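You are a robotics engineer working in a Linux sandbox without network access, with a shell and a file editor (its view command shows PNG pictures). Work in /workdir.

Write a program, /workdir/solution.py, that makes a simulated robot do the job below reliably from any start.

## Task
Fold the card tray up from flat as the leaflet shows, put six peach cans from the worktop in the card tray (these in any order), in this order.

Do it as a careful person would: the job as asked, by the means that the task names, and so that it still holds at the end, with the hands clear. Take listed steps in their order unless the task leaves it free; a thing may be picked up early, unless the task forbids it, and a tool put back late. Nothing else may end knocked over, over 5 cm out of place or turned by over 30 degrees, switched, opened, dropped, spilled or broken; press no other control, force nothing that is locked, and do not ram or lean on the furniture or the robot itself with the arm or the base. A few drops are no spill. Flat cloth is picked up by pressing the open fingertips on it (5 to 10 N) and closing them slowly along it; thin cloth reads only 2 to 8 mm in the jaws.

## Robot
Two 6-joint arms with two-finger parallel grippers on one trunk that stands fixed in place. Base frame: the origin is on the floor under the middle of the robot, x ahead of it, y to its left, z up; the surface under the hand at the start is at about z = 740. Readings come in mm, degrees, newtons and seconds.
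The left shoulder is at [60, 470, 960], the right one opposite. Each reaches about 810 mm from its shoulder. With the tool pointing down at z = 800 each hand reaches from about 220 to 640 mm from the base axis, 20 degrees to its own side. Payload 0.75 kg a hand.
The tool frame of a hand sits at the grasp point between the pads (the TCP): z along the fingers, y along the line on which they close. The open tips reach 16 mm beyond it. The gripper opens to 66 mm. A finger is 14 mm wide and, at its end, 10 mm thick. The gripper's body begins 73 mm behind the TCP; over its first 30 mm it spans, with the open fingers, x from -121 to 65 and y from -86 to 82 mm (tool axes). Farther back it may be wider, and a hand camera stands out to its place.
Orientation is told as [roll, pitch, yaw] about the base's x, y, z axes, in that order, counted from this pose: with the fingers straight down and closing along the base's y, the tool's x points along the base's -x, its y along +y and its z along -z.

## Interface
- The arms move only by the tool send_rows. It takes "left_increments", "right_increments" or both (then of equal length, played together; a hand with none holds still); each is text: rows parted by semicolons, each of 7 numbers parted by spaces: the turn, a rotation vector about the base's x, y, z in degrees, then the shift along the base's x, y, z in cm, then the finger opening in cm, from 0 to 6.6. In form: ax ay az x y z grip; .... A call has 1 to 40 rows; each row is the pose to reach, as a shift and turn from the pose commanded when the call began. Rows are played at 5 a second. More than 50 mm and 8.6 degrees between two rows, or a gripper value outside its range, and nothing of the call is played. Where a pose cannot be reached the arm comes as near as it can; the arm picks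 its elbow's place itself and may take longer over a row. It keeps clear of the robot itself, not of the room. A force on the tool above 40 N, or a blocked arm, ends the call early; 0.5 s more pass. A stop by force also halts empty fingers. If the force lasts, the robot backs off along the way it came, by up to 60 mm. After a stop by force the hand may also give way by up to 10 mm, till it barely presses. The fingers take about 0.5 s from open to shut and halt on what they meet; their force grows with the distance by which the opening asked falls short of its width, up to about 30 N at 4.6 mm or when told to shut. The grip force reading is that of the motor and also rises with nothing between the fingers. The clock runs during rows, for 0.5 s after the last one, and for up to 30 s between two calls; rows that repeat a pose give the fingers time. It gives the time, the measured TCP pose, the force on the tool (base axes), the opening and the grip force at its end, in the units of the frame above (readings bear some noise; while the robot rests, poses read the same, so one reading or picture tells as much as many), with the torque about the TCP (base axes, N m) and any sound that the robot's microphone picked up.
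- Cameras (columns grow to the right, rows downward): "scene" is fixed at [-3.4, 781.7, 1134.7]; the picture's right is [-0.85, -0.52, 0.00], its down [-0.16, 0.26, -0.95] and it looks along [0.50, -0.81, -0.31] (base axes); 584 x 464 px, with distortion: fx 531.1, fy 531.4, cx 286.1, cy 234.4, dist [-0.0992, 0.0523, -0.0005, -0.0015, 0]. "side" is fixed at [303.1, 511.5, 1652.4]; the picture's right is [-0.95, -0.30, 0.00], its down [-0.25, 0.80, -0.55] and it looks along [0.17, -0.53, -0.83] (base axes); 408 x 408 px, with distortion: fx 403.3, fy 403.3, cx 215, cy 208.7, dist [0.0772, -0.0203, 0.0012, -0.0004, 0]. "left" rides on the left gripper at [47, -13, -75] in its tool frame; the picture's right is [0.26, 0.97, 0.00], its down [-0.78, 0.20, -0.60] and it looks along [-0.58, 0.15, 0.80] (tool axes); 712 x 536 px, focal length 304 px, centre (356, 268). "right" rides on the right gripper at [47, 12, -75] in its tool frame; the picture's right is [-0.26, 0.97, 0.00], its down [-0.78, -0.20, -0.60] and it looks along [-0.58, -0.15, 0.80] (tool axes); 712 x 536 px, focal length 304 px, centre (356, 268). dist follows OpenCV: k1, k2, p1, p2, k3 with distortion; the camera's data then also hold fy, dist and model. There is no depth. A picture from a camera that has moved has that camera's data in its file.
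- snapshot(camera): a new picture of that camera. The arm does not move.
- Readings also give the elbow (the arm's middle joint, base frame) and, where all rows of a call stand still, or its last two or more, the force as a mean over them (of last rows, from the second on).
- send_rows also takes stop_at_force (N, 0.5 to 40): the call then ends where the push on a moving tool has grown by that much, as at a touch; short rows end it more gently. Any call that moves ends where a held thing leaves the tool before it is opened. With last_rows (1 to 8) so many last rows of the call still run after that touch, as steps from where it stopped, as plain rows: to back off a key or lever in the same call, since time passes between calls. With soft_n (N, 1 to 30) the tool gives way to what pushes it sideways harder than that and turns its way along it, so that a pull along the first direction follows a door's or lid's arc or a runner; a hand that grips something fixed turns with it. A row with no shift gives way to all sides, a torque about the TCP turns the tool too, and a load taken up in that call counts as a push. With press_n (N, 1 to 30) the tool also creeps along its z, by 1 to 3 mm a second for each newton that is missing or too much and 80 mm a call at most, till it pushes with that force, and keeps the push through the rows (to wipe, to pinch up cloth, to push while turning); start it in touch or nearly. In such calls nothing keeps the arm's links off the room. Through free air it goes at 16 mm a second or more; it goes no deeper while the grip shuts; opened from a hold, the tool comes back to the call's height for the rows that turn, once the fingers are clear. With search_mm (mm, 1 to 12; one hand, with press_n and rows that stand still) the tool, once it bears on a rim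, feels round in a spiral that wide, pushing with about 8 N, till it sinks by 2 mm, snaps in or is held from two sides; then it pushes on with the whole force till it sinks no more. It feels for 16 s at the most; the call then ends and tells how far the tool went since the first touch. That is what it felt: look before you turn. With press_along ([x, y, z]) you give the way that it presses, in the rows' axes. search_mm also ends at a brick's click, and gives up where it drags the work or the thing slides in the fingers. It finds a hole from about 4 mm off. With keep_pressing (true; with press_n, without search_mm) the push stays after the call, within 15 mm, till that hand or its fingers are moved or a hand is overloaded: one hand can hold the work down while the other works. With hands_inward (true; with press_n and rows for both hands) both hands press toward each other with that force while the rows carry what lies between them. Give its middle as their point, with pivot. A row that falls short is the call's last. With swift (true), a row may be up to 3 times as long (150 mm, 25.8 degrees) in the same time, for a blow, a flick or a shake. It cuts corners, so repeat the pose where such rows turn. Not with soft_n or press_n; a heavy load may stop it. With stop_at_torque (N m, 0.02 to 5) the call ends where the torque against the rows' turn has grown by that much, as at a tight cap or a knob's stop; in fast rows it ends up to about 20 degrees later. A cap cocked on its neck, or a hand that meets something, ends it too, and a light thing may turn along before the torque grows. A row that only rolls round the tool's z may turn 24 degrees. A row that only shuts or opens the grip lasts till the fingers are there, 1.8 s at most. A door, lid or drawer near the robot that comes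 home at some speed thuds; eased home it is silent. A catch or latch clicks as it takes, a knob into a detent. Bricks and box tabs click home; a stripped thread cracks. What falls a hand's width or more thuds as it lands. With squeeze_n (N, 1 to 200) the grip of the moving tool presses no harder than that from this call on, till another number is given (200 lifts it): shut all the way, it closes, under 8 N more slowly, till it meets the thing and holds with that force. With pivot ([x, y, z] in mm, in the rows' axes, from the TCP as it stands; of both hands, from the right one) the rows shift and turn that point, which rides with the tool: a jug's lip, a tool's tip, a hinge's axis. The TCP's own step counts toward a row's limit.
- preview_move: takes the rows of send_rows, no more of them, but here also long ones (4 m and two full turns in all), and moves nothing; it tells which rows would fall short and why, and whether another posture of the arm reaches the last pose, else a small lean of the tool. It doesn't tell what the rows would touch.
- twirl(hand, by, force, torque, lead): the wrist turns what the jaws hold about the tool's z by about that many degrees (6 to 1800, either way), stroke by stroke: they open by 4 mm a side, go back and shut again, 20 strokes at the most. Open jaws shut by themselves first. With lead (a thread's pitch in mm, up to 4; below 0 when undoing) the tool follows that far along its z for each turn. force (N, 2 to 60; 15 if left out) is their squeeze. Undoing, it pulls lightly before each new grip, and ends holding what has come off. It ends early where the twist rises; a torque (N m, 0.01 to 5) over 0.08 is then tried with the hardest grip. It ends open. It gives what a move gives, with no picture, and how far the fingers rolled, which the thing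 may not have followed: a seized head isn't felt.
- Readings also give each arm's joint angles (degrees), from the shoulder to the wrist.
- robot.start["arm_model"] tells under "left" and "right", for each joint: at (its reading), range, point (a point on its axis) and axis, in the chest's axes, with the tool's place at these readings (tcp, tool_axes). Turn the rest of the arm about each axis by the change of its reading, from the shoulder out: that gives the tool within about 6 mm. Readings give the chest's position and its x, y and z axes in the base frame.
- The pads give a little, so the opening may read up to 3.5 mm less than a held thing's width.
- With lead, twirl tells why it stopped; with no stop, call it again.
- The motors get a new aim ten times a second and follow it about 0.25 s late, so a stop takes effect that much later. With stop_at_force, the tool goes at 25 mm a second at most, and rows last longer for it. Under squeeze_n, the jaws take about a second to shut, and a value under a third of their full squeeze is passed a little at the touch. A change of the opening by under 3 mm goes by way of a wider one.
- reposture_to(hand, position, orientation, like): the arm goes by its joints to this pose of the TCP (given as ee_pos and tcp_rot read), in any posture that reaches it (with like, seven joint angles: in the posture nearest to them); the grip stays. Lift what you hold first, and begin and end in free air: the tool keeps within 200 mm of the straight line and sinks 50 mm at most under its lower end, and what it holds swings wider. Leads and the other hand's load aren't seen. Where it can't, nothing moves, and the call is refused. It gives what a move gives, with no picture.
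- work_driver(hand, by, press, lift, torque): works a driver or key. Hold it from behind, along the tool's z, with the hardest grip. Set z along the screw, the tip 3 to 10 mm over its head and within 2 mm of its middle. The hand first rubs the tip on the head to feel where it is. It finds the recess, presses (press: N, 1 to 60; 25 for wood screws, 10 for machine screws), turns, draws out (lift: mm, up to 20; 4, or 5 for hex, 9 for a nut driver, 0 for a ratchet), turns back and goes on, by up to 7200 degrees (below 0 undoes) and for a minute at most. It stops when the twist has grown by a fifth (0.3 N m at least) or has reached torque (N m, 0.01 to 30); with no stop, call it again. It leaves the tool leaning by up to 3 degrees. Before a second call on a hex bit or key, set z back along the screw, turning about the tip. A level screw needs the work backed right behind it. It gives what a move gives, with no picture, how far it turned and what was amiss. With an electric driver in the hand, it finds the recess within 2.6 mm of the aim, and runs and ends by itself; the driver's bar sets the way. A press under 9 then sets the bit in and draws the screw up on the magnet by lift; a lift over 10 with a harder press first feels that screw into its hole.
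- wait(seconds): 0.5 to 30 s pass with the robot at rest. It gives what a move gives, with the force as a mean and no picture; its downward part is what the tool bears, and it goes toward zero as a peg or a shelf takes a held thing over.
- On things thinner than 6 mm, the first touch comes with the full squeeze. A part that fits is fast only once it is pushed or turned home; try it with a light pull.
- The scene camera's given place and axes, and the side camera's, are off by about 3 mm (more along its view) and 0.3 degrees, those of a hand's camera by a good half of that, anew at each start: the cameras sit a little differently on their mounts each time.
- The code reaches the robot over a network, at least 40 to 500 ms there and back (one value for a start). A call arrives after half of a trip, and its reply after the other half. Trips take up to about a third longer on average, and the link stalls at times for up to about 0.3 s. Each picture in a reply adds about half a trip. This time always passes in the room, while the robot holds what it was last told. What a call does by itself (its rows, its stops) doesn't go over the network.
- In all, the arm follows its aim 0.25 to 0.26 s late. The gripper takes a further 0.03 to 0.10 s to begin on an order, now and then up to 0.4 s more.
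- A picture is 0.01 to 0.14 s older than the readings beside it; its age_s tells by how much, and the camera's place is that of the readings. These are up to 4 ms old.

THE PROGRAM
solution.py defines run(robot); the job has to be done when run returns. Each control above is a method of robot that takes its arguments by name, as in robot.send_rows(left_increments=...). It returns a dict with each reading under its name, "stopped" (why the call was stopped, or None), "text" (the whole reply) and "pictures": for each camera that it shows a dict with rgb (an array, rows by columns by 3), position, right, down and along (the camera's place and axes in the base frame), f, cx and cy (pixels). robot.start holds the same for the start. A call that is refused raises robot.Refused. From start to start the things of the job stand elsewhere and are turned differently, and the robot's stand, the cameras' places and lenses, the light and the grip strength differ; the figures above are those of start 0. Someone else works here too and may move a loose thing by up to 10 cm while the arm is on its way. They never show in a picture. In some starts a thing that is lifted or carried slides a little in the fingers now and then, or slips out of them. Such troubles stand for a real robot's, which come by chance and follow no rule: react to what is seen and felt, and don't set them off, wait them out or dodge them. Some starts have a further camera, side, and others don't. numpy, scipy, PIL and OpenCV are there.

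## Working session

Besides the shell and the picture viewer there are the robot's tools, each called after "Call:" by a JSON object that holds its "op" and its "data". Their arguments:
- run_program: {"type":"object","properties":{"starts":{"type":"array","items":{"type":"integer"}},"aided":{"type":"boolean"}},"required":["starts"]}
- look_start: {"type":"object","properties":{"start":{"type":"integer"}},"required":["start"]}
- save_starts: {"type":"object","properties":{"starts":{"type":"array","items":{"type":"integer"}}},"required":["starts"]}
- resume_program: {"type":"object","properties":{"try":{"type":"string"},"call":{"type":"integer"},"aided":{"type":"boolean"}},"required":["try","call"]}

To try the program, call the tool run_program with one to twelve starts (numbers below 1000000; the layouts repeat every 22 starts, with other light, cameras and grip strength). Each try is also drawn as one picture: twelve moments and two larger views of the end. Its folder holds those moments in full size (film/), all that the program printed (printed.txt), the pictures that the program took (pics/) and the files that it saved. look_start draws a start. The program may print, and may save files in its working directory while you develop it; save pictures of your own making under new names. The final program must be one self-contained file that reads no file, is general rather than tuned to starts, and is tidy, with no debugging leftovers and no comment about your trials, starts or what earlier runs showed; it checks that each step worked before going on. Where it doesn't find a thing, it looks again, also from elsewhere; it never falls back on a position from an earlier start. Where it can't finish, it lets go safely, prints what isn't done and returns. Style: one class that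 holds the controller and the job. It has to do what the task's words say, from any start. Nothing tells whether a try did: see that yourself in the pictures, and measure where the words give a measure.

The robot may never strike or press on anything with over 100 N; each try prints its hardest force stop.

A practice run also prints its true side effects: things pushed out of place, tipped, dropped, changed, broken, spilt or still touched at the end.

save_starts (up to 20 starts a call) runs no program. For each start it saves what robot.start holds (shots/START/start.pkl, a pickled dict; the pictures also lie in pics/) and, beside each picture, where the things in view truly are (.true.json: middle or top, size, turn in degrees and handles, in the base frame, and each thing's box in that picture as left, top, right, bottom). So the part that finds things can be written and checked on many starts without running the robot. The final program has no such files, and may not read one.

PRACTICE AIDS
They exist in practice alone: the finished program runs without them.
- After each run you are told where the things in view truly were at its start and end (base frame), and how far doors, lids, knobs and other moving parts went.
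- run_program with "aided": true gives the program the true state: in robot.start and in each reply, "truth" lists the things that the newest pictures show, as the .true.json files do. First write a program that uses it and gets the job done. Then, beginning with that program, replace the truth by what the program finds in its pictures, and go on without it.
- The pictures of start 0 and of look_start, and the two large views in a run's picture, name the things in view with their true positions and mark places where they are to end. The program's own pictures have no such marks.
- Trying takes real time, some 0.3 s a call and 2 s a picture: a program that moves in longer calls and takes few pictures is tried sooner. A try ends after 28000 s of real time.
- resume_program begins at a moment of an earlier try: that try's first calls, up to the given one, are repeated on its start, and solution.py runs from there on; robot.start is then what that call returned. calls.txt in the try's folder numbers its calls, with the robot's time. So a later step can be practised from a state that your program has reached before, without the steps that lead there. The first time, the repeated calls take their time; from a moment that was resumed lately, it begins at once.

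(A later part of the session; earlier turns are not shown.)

Call:
{"op": "resume_program", "data": {"try": "010_start9", "call": 14, "aided": true}}

```text
start 9: the program crashed; ended at 56 s after 24 calls; force stops 1, the hardest at 40 N; side effects: can tray is still touched; can tray back is still touched; picture: runs/023_start9/film.png
truly, at the start (base frame, mm): card tray middle [405.0, -49.0, 741.0], turned -80.0 degrees; peach can middle [563.0, 243.0, 785.0], turned -9.0 degrees; card tray inside top [409.0, -48.0, 743.0], turned -80.0 degrees; peach can middle [401.0, -318.0, 785.0], turned -46.0 degrees; peach can middle [326.0, 300.0, 785.0], turned -140.0 degrees; peach can middle [573.0, -323.0, 785.0], turned -133.0 degrees; peach can middle [415.0, 282.0, 785.0], turned -85.0 degrees; peach can middle [303.0, -346.0, 785.0], turned -117.0 degrees; card tray right front ear middle [330.0, -209.0, 741.0], turned to 0.0 degrees (shut 90.0, open 0.0); card tray right outer wall middle [430.0, -187.0, 741.0], turned to 0.0 degrees (shut 90.0, open 0.0); card tray right wall top middle [435.0, -216.0, 741.0], turned to 0.0 degrees (shut 90.0, open 0.0); card tray right inner wall middle [440.0, -245.0, 741.0], turned to 0.0 degrees (shut 90.0, open 0.0); card tray front wall middle [304.0, -67.0, 741.0], turned to 0.0 degrees (shut 90.0, open 0.0); card tray right back ear middle [531.0, -173.0, 741.0], turned to 0.0 degrees (shut 90.0, open 0.0); card tray left wall top middle [375.0, 118.0, 741.0], turned to 0.0 degrees (shut 90.0, open 0.0); card tray left inner wall middle [370.0, 147.0, 741.0], turned to 0.0 degrees (shut 90.0, open 0.0)
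truly, at the end (base frame, mm): card tray middle [405.0, -47.0, 741.0], turned -80.0 degrees; peach can middle [563.0, 243.0, 785.0], turned -9.0 degrees; peach can middle [401.0, -318.0, 785.0], turned -46.0 degrees; peach can middle [326.0, 300.0, 785.0], turned -140.0 degrees; peach can middle [573.0, -323.0, 785.0], turned -133.0 degrees; peach can middle [415.0, 282.0, 785.0], turned -85.0 degrees; peach can middle [303.0, -346.0, 785.0], turned -117.0 degrees; card tray left back ear middle [474.0, 111.0, 759.0], turned to 0.2 degrees (shut 90.0, open 0.0); card tray right back ear middle [523.0, -173.0, 759.0], turned to 0.2 degrees (shut 90.0, open 0.0); card tray back wall middle [499.0, -31.0, 760.0], turned to 43.5 degrees (shut 90.0, open 0.0); card tray left outer wall middle [381.0, 91.0, 742.0], turned to 0.4 degrees (shut 90.0, open 0.0); card tray right outer wall middle [428.0, -185.0, 742.0], turned to 0.3 degrees (shut 90.0, open 0.0); card tray left wall top middle [376.0, 120.0, 742.0], turned to -0.0 degrees (shut 90.0, open 0.0); card tray right wall top middle [433.0, -214.0, 742.0], turned to -0.0 degrees (shut 90.0, open 0.0); card tray left inner wall middle [372.0, 149.0, 742.0], turned to -0.0 degrees (shut 90.0, open 0.0); card tray right inner wall middle [438.0, -243.0, 742.0], turned to -0.0 degrees (shut 90.0, open 0.0)
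truly, parts that move: card tray right front ear turns from 90 (shut) to 0 (open) degrees: 0 at the start, 0 to 0 on the way, 0 at the end; card tray right outer wall turns from 90 (shut) to 0 (open) degrees: 0 at the start, 0 to 0.3 on the way, 0.3 at the end; card tray right wall top turns from 90 (shut) to 0 (open) degrees: 0 at the start, 0 to 0 on the way, -0 at the end; card tray right inner wall turns from 90 (shut) to 0 (open) degrees: 0 at the start, 0 to 0 on the way, -0 at the end; card tray front wall turns from 90 (shut) to 0 (open) degrees: 0 at the start, 0 to 0 on the way, 0 at the end; card tray right back ear turns from 90 (shut) to 0 (open) degrees: 0 at the start, 0 to 0.2 on the way, 0.2 at the end; card tray left wall top turns from 90 (shut) to 0 (open) degrees: 0 at the start, 0 to 0 on the way, -0 at the end; card tray left inner wall turns from 90 (shut) to 0 (open) degrees: 0 at the start, 0 to 0 on the way, -0 at the end
17 before true [405. -49. 741.  10.] 0 
CONFIG 7 22 2.3 far z [np.float64(-0.2), np.float64(0.0)] near z [np.float64(2.3), np.float64(2.3)] [65.1, 62.4] [5.4, 6.6]
    6:61.2/60.8 12:60.8/59.8 16:53.1/52.6
  !! 23 ['stopped in row 2 (right hand): the force on the tool passed its limit at 40 N (the readings are from after the stop); the commanded pose is now the measured one']
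24    rest true [405. -49. 741.  10.] 0 W+4 O+0
29 before true [403. -48. 742.  10.] 0 W+3
CONFIG 4.5 22 2.3 far z [np.float64(-0.3), np.float64(-0.5)] near z [np.float64(2.3), np.float64(1.8)] [62.7, 63.2] [5.3, 2.1]
Traceback (most recent call last):
  File "solution.py", line 746, in run
    self.follow({h:[pinch(h,a,61-a/12)] for h in SIDE},swing=3); o.append(f"{a}:{G()[0]:.1f}/{G()[1]:.1f}")
    ~~~~~~~~~~~^^^^^^^^^^^^^^^^^^^^^^^^^^^^^^^^^^^^^^^^^^^^^^^^
  File "solution.py", line 562, in follow
    return self.play({h: r + r[-1:] * hold for h, r in rows.items()}, **options)
           ~~~~~~~~~^^^^^^^^^^^^^^^^^^^^^^^^^^^^^^^^^^^^^^^^^^^^^^^^^^^^^^^^^^^^
  File "solution.py", line 315, in play
    paths = {h: self.commands_for(h, rows + rows[-1:] * (count - len(rows))) for h, rows in paths.items()}
                ~~~~~~~~~~~~~~~~~^^^^^^^^^^^^^^^^^^^^^^^^^^^^^^^^^^^^^^^^^^^
  File "solution.py", line 302, in commands_for
    raise Unfinished(f"the {hand} arm cannot reach {np.round(row.p)}")
<run_path>.Unfinished: the right arm cannot reach [ 498. -125.  776.]
```

```bash
cd /workdir && ls && wc -l tools/*.py && cat mk.sh && cat tools/core.py
```

```text
exp
mk.sh
pics
runs
shots
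solution.py
start0
tools
v
   654 tools/all.py
   733 tools/alldev.py
    18 tools/cal.py
    30 tools/cal2.py
   203 tools/core.py
    13 tools/crop.py
    79 tools/dev.py
    34 tools/err.py
    43 tools/finger.py
    25 tools/idfit.py
   315 tools/job_base.py
   136 tools/job_fold.py
    21 tools/kfit.py
    26 tools/lay.py
   109 tools/lib.py
    42 tools/lib2.py
    14 tools/mont.py
     9 tools/plot.py
    17 tools/rect.py
    81 tools/shape.py
    11 tools/sum.py
     8 tools/t1.py
  2621 total
#!/bin/bash
cd /workdir; cat tools/core.py tools/job_*.py > tools/all.py; cat tools/all.py tools/dev.py > tools/alldev.py; cat tools/alldev.py "$1" > solution.py
from collections import namedtuple

import cv2
import numpy as np
from scipy.ndimage import map_coordinates
from scipy.spatial.transform import Rotation

SIDE = {"left": 1, "right": -1}
HAND = {1: "left", -1: "right"}

# Arm: waist, shoulder, elbow, forearm roll, wrist pitch, wrist roll.
Q_LOW = np.array([-175.0, -104, 2, -175, -105, -175])
Q_HIGH = np.array([175.0, 70, 178, 175, 126, 175])
FRICTION = np.array([0.17, 1.2, 0.45, 0.1, 0.25, 0.1])  # degrees by which a joint trails
SAG = np.array([0, 1.285, 0.59, 4.5, 2.5, 0])  # degrees per metre of weighted lever
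STIFFNESS = np.array([2.7, 4.2, 4.0, 1.2, 2.2, 0.5])  # N m per degree
TOOL_DOWN = np.diag([-1.0, 1, -1])
WRIST_TO_TOOL = np.array([[0, 0, 1.0], [0, 1, 0], [-1, 0, 0]])
TIP = np.array([0, 0, 15.0])  # middle of the shut fingertips, tool frame
TIP_HALF_WIDTH, TIP_THICKNESS = 5.3, 7.0
FINGER_OUTLINE = np.array([[13.18, 14.31, -10.3], [9.25, -0.31, 14.56],
                           [-0.67, -0.6, 13.9], [-12.81, 2.77, -19.74]])

# Blank, lying flat: x across it, y along it, origin under its middle.
CARD = 3.0
WALL_X, WALL_EDGE = 76.5, 129.5
EAR_Y, END_Y, TOP_Y, INNER_Y, INNER_EDGE = 110.0, 113.3, 166.6, 173.3, 224.4

# Places in the vector of unknowns.
ARM = {"left": 0, "right": 17}  # joint offsets 6, stand 5, camera mount 6
FIXED = {"scene": 34, "side": 40}
SHAKE, TRAY, FOLDS = 46, 52, 58


def turn(axis, degrees):
    c, s = np.cos(np.radians(degrees)), np.sin(np.radians(degrees))
    return np.array({"x": [[1, 0, 0], [0, c, -s], [0, s, c]],
                     "y": [[c, 0, s], [0, 1, 0], [-s, 0, c]],
                     "z": [[c, -s, 0], [s, c, 0], [0, 0, 1]]}[axis])


def to_vector(matrix):
    return np.degrees(Rotation.from_matrix(matrix).as_rotvec())


def to_matrix(vector):
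    return Rotation.from_rotvec(np.radians(vector)).as_matrix()


def from_angles(a):
    return turn("z", a[2]) @ turn("y", a[1]) @ turn("x", a[0]) @ TOOL_DOWN


def unit(v):
    return np.asarray(v, float) / np.linalg.norm(v)


def wrap(degrees):
    return (degrees + 180) % 360 - 180


def tool_axes(along, closing):
    """Tool axes from the way the fingers point and the line on which they close."""
    z = unit(along)
    y = unit(closing - z * (z @ closing))
    return np.column_stack([np.cross(y, z), y, z])


def shoulder(hand):
    return np.array([60.0, 470 * SIDE[hand], 960])


def links(hand, q):
    """Axes of the upper arm, the forearm, the rolled forearm and the wrist."""
    s = SIDE[hand]
    upper = turn("z", -s * q[0]) @ turn("y", q[1])
    fore = upper @ turn("y", q[2] - 90)
    rolled = fore @ turn("x", -s * q[3])
    return upper, fore, rolled, rolled @ turn("y", q[4]) @ turn("x", -s * q[5])


def forward(hand, q):
    upper, fore, _, wrist = links(hand, q)
    p = shoulder(hand) + upper @ [60, 0, 300] + 300 * fore[:, 0] + 199.7 * wrist[:, 0]
    return p, wrist @ WRIST_TO_TOOL


def inverse(hand, p, axes, near=None):
    """Joint angles for a tool pose, or None if it lies beyond reach."""
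    s, upper, crook = SIDE[hand], np.hypot(60, 300), np.degrees(np.arctan2(60, 300))
    w = p - 199.7 * axes[:, 2] - shoulder(hand)
    cos = (w @ w - upper ** 2 - 300 ** 2) / (2 * upper * 300)
    if abs(cos) > 1:
        return None
    bend = np.arccos(cos)
    lean = np.arctan2(np.hypot(w[0], w[1]), w[2]) - np.arctan2(300 * np.sin(bend), upper + 300 * cos)
    q = [-s * np.degrees(np.arctan2(w[1], w[0])), np.degrees(lean) - crook, np.degrees(bend) + crook]
    m = (turn("z", -s * q[0]) @ turn("y", q[1] + q[2] - 90)).T @ axes @ WRIST_TO_TOOL.T
    a, b, c = np.degrees([np.arctan2(m[1, 0], -m[2, 0]), np.arccos(np.clip(m[0, 0], -1, 1)),
                          np.arctan2(m[0, 1], m[0, 2])])
    both = [np.array(q + [-s * a, b, -s * c]), np.array(q + [wrap(180 - s * a), -b, wrap(180 - s * c)])]
    return both[0] if near is None else min(both, key=lambda o: np.abs(o - near).sum())


def joint_room(q):
    """Degrees left to the nearest joint limit or to a stretched elbow."""
    return -99 if q is None else min((q - Q_LOW).min(), (Q_HIGH - q).min(), q[2] - 22)


def sag(hand, q):
    upper, fore, rolled, wrist = links(hand, q)
    elbow, arm, tool = upper @ [60, 0, 300], 300 * fore[:, 0], 100 * wrist[:, 0]
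    levers = np.array([0 * arm, 3 * elbow + 2 * arm + tool, 2 * arm + tool, tool, tool, 0 * arm])
    about = np.array([upper[:, 1]] * 3 + [-SIDE[hand] * fore[:, 0]] + [rolled[:, 1]] * 2)
    return SAG * (np.cross(levers, [0, 0, -1e-3]) * about).sum(1)


def give(hand, q, push):
    """Degrees by which the joints yield when the fingertips push with this force."""
    p, axes = forward(hand, q)
    moved = [forward(hand, q + d) for d in np.eye(6) * 0.01]
    return np.array([(b + a @ TIP - p - axes @ TIP) @ push for b, a in moved]) / np.radians(10) / STIFFNESS


def make_panels():
    """name: (parent, point on the crease, crease axis, outline, cut edges), all as lying flat."""
    def mirrored(half, axis):
        flip = [-1, 1] if axis == "x" else [1, -1]
        return np.array(half + [np.multiply(p, flip) for p in half[::-1]], float)

    base = mirrored([(WALL_X, -END_Y), (WALL_X, END_Y)], "x")
    wall = mirrored([(WALL_X, EAR_Y), (WALL_EDGE, EAR_Y)], "y")
    ear = np.array([(127.5, EAR_Y), (124.3, 157.7), (111.7, 182.5), (83.5, 182.5), (79.5, 178.5), (79.5, EAR_Y)])
    outer = mirrored([(78, END_Y), (78, TOP_Y)], "x")
    top = mirrored([(74, TOP_Y), (74, INNER_Y)], "x")
    inner = mirrored([(74, INNER_Y), (70.9, INNER_EDGE), (55.5, INNER_EDGE), (53.5, 227.3), (27.5, 227.3),
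                      (25.5, INNER_EDGE)], "x")
    panels = {("base",): (None, None, None, base, [])}
    for s in (1, -1):
        panels["wall", s] = (("base",), [s * WALL_X, 0], [0, -s, 0], wall * [s, 1], [1])
    for s in (1, -1):
        for k in (1, -1):
            panels["ear", k, s] = (("wall", k), [0, s * EAR_Y], [s, 0, 0], ear * [k, s], [0, 1, 2, 4])
        panels["outer", s] = (("base",), [0, s * END_Y], [s, 0, 0], outer * [1, s], [0, 2])
        panels["top", s] = (("outer", s), [0, s * TOP_Y], [s, 0, 0], top * [1, s], [])
        panels["inner", s] = (("top", s), [0, s * INNER_Y], [s, 0, 0], inner * [1, s], [0, 1, 5, 9, 10])
    return panels


PANELS = make_panels()
FOLD = {name: FOLDS + i for i, name in enumerate(list(PANELS)[1:])}


def make_edge_points():
    """Points along the cut edges: panel number, place and outward direction."""
    found = []
    for number, (_, _, _, outline, cuts) in enumerate(PANELS.values()):
        for i in cuts:
            a, b = outline[i], outline[i + 1]
            length, way = np.linalg.norm(b - a), unit(b - a)
            out = np.array([way[1], -way[0]])
            out *= np.sign(out @ (a - outline.mean(0)))
            found += [(number, *(a + way * t), 0, *out, 0) for t in np.linspace(3, length - 3, int(length / 4))]
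    found = np.array(found)
    return found[:, 0].astype(int), found[:, 1:4], found[:, 4:]


EDGE_PANEL, EDGE_POINT, EDGE_OUT = make_edge_points()


def place_panels(x):
    """For each panel the axes and the origin that carry its flat middle plane into the room."""
    axes = to_matrix([x[TRAY + 3], x[TRAY + 4], 0]) @ turn("z", x[TRAY + 5])
    placed = {("base",): (axes, x[TRAY:TRAY + 3] + axes[:, 2] * CARD / 2)}
    for name, index in FOLD.items():
        parent, point, axis = PANELS[name][:3]
        (axes, origin), point = placed[parent], np.array([*point, 0.0])
        fold = turn("x", axis[0] * x[index]) if axis[0] else turn("y", axis[1] * x[index])
        placed[name] = (axes @ fold, origin + axes @ (point - fold @ point))
    return placed


def project(pic, camera, points):
    d = (points - camera[0]) @ camera[1]
    depth = np.maximum(d[..., 2], 1)
    u, v = d[..., 0] / depth, d[..., 1] / depth
    if "dist" in pic:
        k1, k2, p1, p2, k3 = pic["dist"]
        r = np.minimum(u * u + v * v, 1)
        grow = 1 + r * (k1 + r * (k2 + r * k3))
        u, v = u * grow + 2 * p1 * u * v + p2 * (r + 2 * u * u), v * grow + p1 * (r + 2 * v * v) + 2 * p2 * u * v
    return np.stack([pic["f"] * u + pic["cx"] - 0.5, pic.get("fy", pic["f"]) * v + pic["cy"] - 0.5], -1)


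def sample(image, pixels, outside=np.nan):
    return map_coordinates(image, [pixels[..., 1], pixels[..., 0]], order=1, cval=outside)


Row = namedtuple("Row", "p axes grip push", defaults=[None] * 4)  # TCP, tool axes, opening, force to exert


class Unfinished(Exception):
    """A step could not be done."""
```

```bash
cd /workdir && cat tools/job_base.py
```

```text
class TrayJob:
    """Folds the card tray and fills it with the cans."""

    def __init__(self, robot):
        self.robot = robot
        self.reading = robot.start
        self.commanded = {h: self.read_pose(h) for h in SIDE}
        self.aim = {h: Row(*self.read_pose(h), 66.0, np.zeros(3)) for h in SIDE}
        self.driven = {h: self.read_joints(h) for h in SIDE}
        self.heading = {h: np.zeros(6) for h in SIDE}
        self.mount = {}
        for hand in SIDE:
            pic, (p, axes) = robot.start["pictures"][hand], self.read_pose(hand)
            self.mount[hand] = (axes.T @ (pic["position"] - p), axes.T @ self.given_camera(pic)[1])
        arm = [1.5] * 6 + [2.5] * 3 + [0.3] * 2 + [1.7] * 3 + [0.2] * 3
        fixed = [4.0] * 3 + [0.35] * 3
        self.x = np.zeros(FOLDS + len(FOLD))
        self.x[TRAY + 2] = 740
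        self.cov = np.diag(np.square(arm * 2 + fixed * 2 + [1] * 6 + [10, 10, 1, 0.05, 0.05, 3] + [0.1] * len(FOLD)))

    # ------------------------------------------------------------------ moving

    def read_pose(self, hand):
        return np.array(self.reading[hand + "_ee_pos"], float), from_angles(self.reading[hand + "_tcp_rot"])

    def read_joints(self, hand, pose=None):
        rough = np.delete(np.array(self.reading[hand + "_joint angles"], float), 2)
        q = inverse(hand, *(pose or self.read_pose(hand)), near=rough)
        return rough if q is None else q

    def true_tool(self, hand, q, x=None):
        """Where the tool really is when the joints read q."""
        error = (self.x if x is None else x)[ARM[hand]:]
        p, axes = forward(hand, q + error[:6])
        tilt = to_matrix([*error[9:11], 0])
        return shoulder(hand) + error[6:9] + tilt @ (p - shoulder(hand)), tilt @ axes

    def joints_for(self, hand, p, axes, near=None):
        """The joint readings at which the tool really has this pose."""
        error = self.x[ARM[hand]:]
        tilt = to_matrix([*error[9:11], 0])
        q = inverse(hand, shoulder(hand) + tilt.T @ (p - shoulder(hand) - error[6:9]), tilt.T @ axes, near)
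        return None if q is None else q - error[:6]

    def tool(self, hand):
        return self.true_tool(hand, self.read_joints(hand))

    def call(self, control, **arguments):
        reply = getattr(self.robot, control)(**arguments)
        if "left_ee_pos" in reply:
            self.reading = reply
        return reply

    def take_up(self, hand, position, angles):
        """Send an arm to an absolute pose; from then on its commanded pose is known."""
        self.call("reposture_to", hand=hand, position=list(position), orientation=list(angles))
        self.commanded[hand] = (np.array(position, float), from_angles(angles))
        self.rest_aim(hand)

    def rest_aim(self, hand):
        self.aim[hand] = Row(*self.tool(hand), self.aim[hand].grip, np.zeros(3))
        self.driven[hand] = self.read_joints(hand)

    def line(self, hand, stops, step=20.0, swing=5.0, start=None):
        """Rows along straight lines through stops; what a stop leaves out stays as it is."""
        a, rows = start or self.aim[hand], []
        for stop in stops:
            b = Row(*[old if new is None else new for old, new in zip(a, Row(*stop))])
            b = b._replace(p=np.asarray(b.p, float), push=np.asarray(b.push, float))
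            change = to_vector(b.axes @ a.axes.T)
            n = int(np.ceil(max(np.linalg.norm(b.p - a.p) / step, np.linalg.norm(change) / swing,
                                np.linalg.norm(b.push - a.push) / 8, 0.5) - 1e-6))
            rows += [Row(a.p + (b.p - a.p) * t, to_matrix(change * t) @ a.axes, b.grip, a.push + (b.push - a.push) * t)
                     for t in np.arange(1, n + 1) / n]
            a = b
        return rows

    def swing(self, hand, p, axes, grip=None, start=None):
        """Rows that take the arm to a pose evenly in its joints."""
        a = start or self.aim[hand]
        q0 = self.joints_for(hand, a.p, a.axes, self.read_joints(hand))
        q1 = self.joints_for(hand, np.asarray(p, float), axes)
        if joint_room(q1) < 0:
            raise Unfinished(f"the {hand} arm cannot reach {np.round(p)}")
        fine = [self.true_tool(hand, q) for q in np.linspace(q0, q1, 9)]
        size = max(max(np.linalg.norm(u[0] - v[0]) / 28, np.linalg.norm(to_vector(u[1] @ v[1].T)) / 7)
                   for u, v in zip(fine, fine[1:]))
        path = np.linspace(q0, q1, int(8 * size) + 2)[1:]
        return [Row(*self.true_tool(hand, q), a.grip if grip is None else grip, np.zeros(3)) for q in path]

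    def commands_for(self, hand, rows):
        """Poses to command so that the soft, sticking joints follow the rows."""
        out = []
        for row in rows:
            q = self.joints_for(hand, row.p, row.axes, self.driven[hand])
            if joint_room(q) < 0:
                raise Unfinished(f"the {hand} arm cannot reach {np.round(row.p)}")
            q = q + give(hand, q, row.push) if row.push.any() else q
            self.heading[hand] = np.clip(self.heading[hand] + (q - self.driven[hand]) / 0.08, -1, 1)
            if row.push[2] < -10:
                self.heading[hand][1] = 1
            out.append(Row(*forward(hand, q + FRICTION * self.heading[hand] - sag(hand, q)), row.grip, np.zeros(3)))
            self.driven[hand] = q
        self.aim[hand] = rows[-1]
        return out

    def play(self, paths, **options):
        """Play rows of one hand or of both together; tell whether they ran to their end."""
        count = max(len(rows) for rows in paths.values())
        paths = {h: self.commands_for(h, rows + rows[-1:] * (count - len(rows))) for h, rows in paths.items()}
        fine = {h: [Row(*self.commanded[h], 0, np.zeros(3))] for h in paths}
        for i in range(count):
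            steps = {h: (fine[h][-1], paths[h][i]) for h in paths}
            n = max(len(self.line(h, [b], 48, 8.3, a)) for h, (a, b) in steps.items())
            for h, (a, b) in steps.items():
                change = to_vector(b.axes @ a.axes.T)
                fine[h] += [b._replace(p=a.p + (b.p - a.p) * k / n, axes=to_matrix(change * k / n) @ a.axes)
                            for k in range(1, n + 1)]
        for first in range(1, len(next(iter(fine.values()))), 40):
            texts = {}
            for hand, rows in fine.items():
                p0, axes0 = self.commanded[hand]
                numbers = [[*to_vector(row.axes @ axes0.T), *(row.p - p0) / 10, row.grip / 10]
                           for row in rows[first:first + 40]]
                texts[hand + "_increments"] = ";".join(" ".join(f"{v:.3f}" for v in row) for row in numbers)
                self.commanded[hand] = rows[first:first + 40][-1][:2]
            reply = self.call("send_rows", **texts, **options)
            if reply["stopped"] or "out of reach" in reply["text"]:
                for hand in paths:
                    q = self.read_joints(hand)
                    self.commanded[hand] = forward(hand, q - sag(hand, q))
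                    self.rest_aim(hand)
                return False
        return True

    def move(self, hand, p=None, axes=None, grip=None, push=None, step=20.0, swing=5.0, hold=0, **options):
        rows = self.line(hand, [(p, axes, grip, push)], step, swing)
        return self.play({hand: rows + rows[-1:] * hold}, **options)

    # ------------------------------------------------------------------ seeing

    @staticmethod
    def given_camera(pic):
        return np.asarray(pic["position"], float), np.column_stack([pic["right"], pic["down"], pic["along"]])

    def prepare(self, name, pic):
        """Add what the fits need to a picture."""
        rgb = cv2.GaussianBlur(pic["rgb"].astype(np.float32), (0, 0), 0.7)
        pic = dict(pic, name=name, light=rgb.max(-1), red=(rgb[..., 0] - rgb[..., 1]) / (rgb[..., 0] + rgb[..., 1] + 20))
        if name in SIDE:
            place, axes = self.given_camera(pic)
            axes = axes @ self.mount[name][1].T
            pic["joints"] = self.read_joints(name, (place - axes @ self.mount[name][0], axes))
            pic["opening"] = self.reading[name + "_grip_width"]
        return pic

    def picture(self, name):
        return self.prepare(name, self.call("snapshot", camera=name)["pictures"][name])

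    def camera_on_tool(self, hand, x):
        error = x[ARM[hand] + 11:]
        return self.mount[hand][0] + error[:3], to_matrix(error[3:6]) @ self.mount[hand][1]

    def camera(self, pic, x=None):
        """The true place and axes of the camera that took a picture."""
        x, name = self.x if x is None else x, pic["name"]
        if name in SIDE:
            p, axes = self.true_tool(name, pic["joints"], x)
            offset, lens = self.camera_on_tool(name, x)
            place, axes = p + axes @ offset, axes @ lens
        else:
            place, axes = self.given_camera(pic)
            place, axes = place + x[FIXED[name]:][:3], to_matrix(x[FIXED[name]:][3:6]) @ axes
        return place + x[SHAKE:SHAKE + 3], to_matrix(x[SHAKE + 3:SHAKE + 6]) @ axes

    def loosen(self, indices, spread):
        self.cov[indices, indices] += np.square(spread)

    def fit_fingers(self, pic):
        """Find how the hand's camera sits on its mount from the outline of the open fingers."""
        hand, points, ways = pic["name"], [], []
        for s in (1, -1):
            corners = FINGER_OUTLINE * [1, s, 1] + [0, s * 33, 0]
            for a, b in zip(corners, corners[1:]):
                points += [a + (b - a) * t for t in np.linspace(0.15, 0.85, 10)]
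                ways += [s * unit(b - a)] * 10
        points, ways, x = np.array(points), np.array(ways), self.x.copy()
        free = ARM[hand] + 11 + np.arange(3)
        for reach in (16, 12, 8, 5, 3):
            pixels = project(pic, self.camera_on_tool(hand, x), points)
            along = project(pic, self.camera_on_tool(hand, x), points + ways) - pixels
            normal = along[:, ::-1] * [-1, 1] / np.linalg.norm(along, axis=1)[:, None]
            t = np.arange(-reach - 1, reach + 1.01, 0.25)
            light = sample(pic["light"], pixels[:, None] + normal[:, None] * t[:, None], 0)
            rise = (light[:, 8:] - light[:, :-8]) * (light[:, :-8] < 70)
            miss, good = t[4:-4][rise.argmax(1)], rise.max(1) > 10
            slopes = np.column_stack([((project(pic, self.camera_on_tool(hand, x), points - d) - pixels) * normal).sum(1)
                                      for d in np.eye(3) * 0.1]) * 10
            step = np.zeros(3)
            for _ in range(8):
                weight = good / (1 + ((miss - slopes @ step) / max(0.5, reach / 4)) ** 2)
                step = np.linalg.solve(slopes.T @ (slopes * weight[:, None]) + np.eye(3) * 0.3,
                                       slopes.T @ (weight * miss) - 0.3 * x[free])
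            x[free] += step
        if weight.mean() > 0.4:
            gain = self.cov[:, free] @ np.linalg.inv(self.cov[np.ix_(free, free)] + np.eye(3) * 0.35 ** 2)
            self.x += gain @ (x[free] - self.x[free])
            self.cov -= gain @ self.cov[free]
        return weight.mean() > 0.4

    def card_edges(self, pic, x, camera):
        """The model's cut edges as the camera sees them: room points, pixels, outward normals, visibility."""
        placed = list(place_panels(x).values())
        axes = np.array([a for a, _ in placed])[EDGE_PANEL]
        points = np.einsum("nij,nj->ni", axes, EDGE_POINT) + np.array([o for _, o in placed])[EDGE_PANEL]
        facing = ((camera[0] - points) * axes[:, :, 2]).sum(1) / np.linalg.norm(camera[0] - points, axis=1)
        points = points + axes[:, :, 2] * np.sign(facing)[:, None] * CARD / 2
        out = np.einsum("nij,nj->ni", axes, EDGE_OUT)
        pixels = project(pic, camera, points)
        along = project(pic, camera, points + np.cross(axes[:, :, 2], out)) - pixels
        normal = along[:, ::-1] * [-1, 1] / (np.linalg.norm(along, axis=1)[:, None] + 1e-9)
        normal *= np.sign(((project(pic, camera, points + out) - pixels) * normal).sum(1))[:, None]
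        seen = (np.abs(facing) > 0.12) & ((points - camera[0]) @ camera[1][:, 2] > 25)
        rays = points - camera[0]
        for number, ((a, origin), panel) in enumerate(zip(placed, PANELS.values())):
            start, way = (camera[0] - origin) @ a, rays @ a
            t = -start[2] / (way[:, 2] + 1e-9)
            hit = start[:2] + way[:, :2] * t[:, None]
            inside = ((hit > panel[3].min(0) - 1.5) & (hit < panel[3].max(0) + 1.5)).all(1)
            seen &= ~(inside & (t > 0) & ((1 - t) * np.abs(way[:, 2]) > 2.5) & (EDGE_PANEL != number))
        return points, pixels, normal, seen

    def edge_slopes(self, pic, x, camera, points, normal):
        """How each unknown shifts each edge point along its normal, in pixels."""
        pixels = project(pic, camera, points)
        pull = np.column_stack([((project(pic, camera, points + d) - pixels) * normal).sum(1)
                                for d in np.eye(3) * 0.01]) * 100
        slopes = np.zeros((len(points), len(x)))
        first, count = (ARM[pic["name"]], 17) if pic["name"] in SIDE else (FIXED[pic["name"]], 6)
        spin = np.radians(np.cross(points - camera[0], pull))
        for i in [*range(first, first + count), *range(SHAKE, SHAKE + 6)]:
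            moved = self.camera(pic, x + 0.01 * (np.arange(len(x)) == i))
            slopes[:, i] = -100 * (pull @ (moved[0] - camera[0]) + spin @ to_vector(moved[1] @ camera[1].T))
        slopes[:, TRAY:TRAY + 3] = pull
        slopes[:, TRAY + 3:TRAY + 6] = np.radians(np.cross(points - x[TRAY:TRAY + 3], pull))
        placed = place_panels(x)
        for number, name in enumerate(PANELS):
            own = EDGE_PANEL == number
            while name in FOLD:
                parent, point, axis = PANELS[name][:3]
                axes, origin = placed[name]
                slopes[own, FOLD[name]] = np.radians(np.cross(points[own] - origin - axes @ [*point, 0], pull[own])) @ (axes @ axis)
                name = parent
        return slopes

    @staticmethod
    def find_edges(pic, pixels, normal, reach):
        """How far along each normal the red of the card ends, and whether it does."""
        far = np.ceil(reach.max())
        t = np.arange(-far - 4, far + 4.01, 0.5)
        spots = pixels[:, None] + normal[:, None] * t[:, None]
        red, light = sample(pic["red"], spots), sample(pic["light"], spots, 0)
        drop = red[:, 6:-10] - red[:, 10:-6]
        clean = (red[:, 2:-14] > 0.28) & (np.minimum(red[:, 16:], red[:, 12:-4]) < 0.24) & (light[:, 16:] > 45)
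        drop = np.where(clean & np.isfinite(drop) & (np.abs(t[8:-8]) <= reach[:, None]), drop, 0)
        best = np.clip((np.minimum(drop, 0.3) * (1 - 0.5 * np.abs(t[8:-8]) / reach[:, None])).argmax(1), 1, drop.shape[1] - 2)
        a, b, c = (drop[np.arange(len(drop)), best + k] for k in (-1, 0, 1))
        return t[8:-8][best] + 0.5 * np.clip((a - c) / (2 * (a - 2 * b + c) - 1e-9), -1, 1), b > 0.05

    def fit_card(self, pic):
        """Update all unknowns from the card's edges in a picture; returns the share of each panel's edges found."""
        shake = np.arange(SHAKE, SHAKE + 6)
        self.x[shake], self.cov[shake], self.cov[:, shake] = 0, 0, 0
        self.loosen(shake, [0.4] * 3 + [0.1] * 3 if pic["name"] in SIDE else 0.01)
        x, prior = self.x.copy(), np.linalg.inv(self.cov)
        height, width = pic["red"].shape
        for scale in (1, 0.7, 0.45, 0.25, 0.12, 0.05, 0, 0):
            camera = self.camera(pic, x)
            points, pixels, normal, seen = self.card_edges(pic, x, camera)
            seen &= ((pixels > 4) & (pixels < [width - 5, height - 5])).all(1)
            if seen.sum() < 8:
                return {}
            slopes = self.edge_slopes(pic, x, camera, points, normal)[seen]
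            doubt = np.sqrt(np.einsum("ni,ij,nj->n", slopes, self.cov, slopes))
            reach = 3 + scale * np.minimum(2.5 * doubt, 70)
            miss, good = self.find_edges(pic, pixels[seen], normal[seen], reach)
            step, noise = np.zeros(len(x)), reach / 4
            for k in range(5):
                weight = good / (1 + ((miss - slopes @ step) / (noise if k else 3 * noise)) ** 2) ** 2 / (1.5 * noise) ** 2
                information = prior + slopes.T @ (slopes * weight[:, None])
                step = np.linalg.solve(information, slopes.T @ (weight * miss) + prior @ (self.x - x))
            x += step
        fits = good & (np.abs(miss) < 1.5)
        if fits.sum() < 8:
            return {}
        self.x, self.cov = x, np.linalg.inv(information)
        return {name: (int(fits[EDGE_PANEL[seen] == i].sum()), int((EDGE_PANEL[seen] == i).sum()))
                for i, name in enumerate(PANELS)}

    def look(self, *names):
        return [self.fit_card(self.picture(name)) for name in names]

    def on_tray(self, x, y, z):
        """A point given in the tray's frame, in the room."""
        return self.x[TRAY:TRAY + 3] + self.tray_axes() @ [x, y, z]

    def tray_axes(self):
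        return turn("z", self.x[TRAY + 5])

    @staticmethod
    def tcp(tip, axes, offset=0.0):
        """Where the TCP is when the fingertip that stands offset along the tool's y is at tip."""
        return tip - axes @ (TIP + [0, offset, 0])
```

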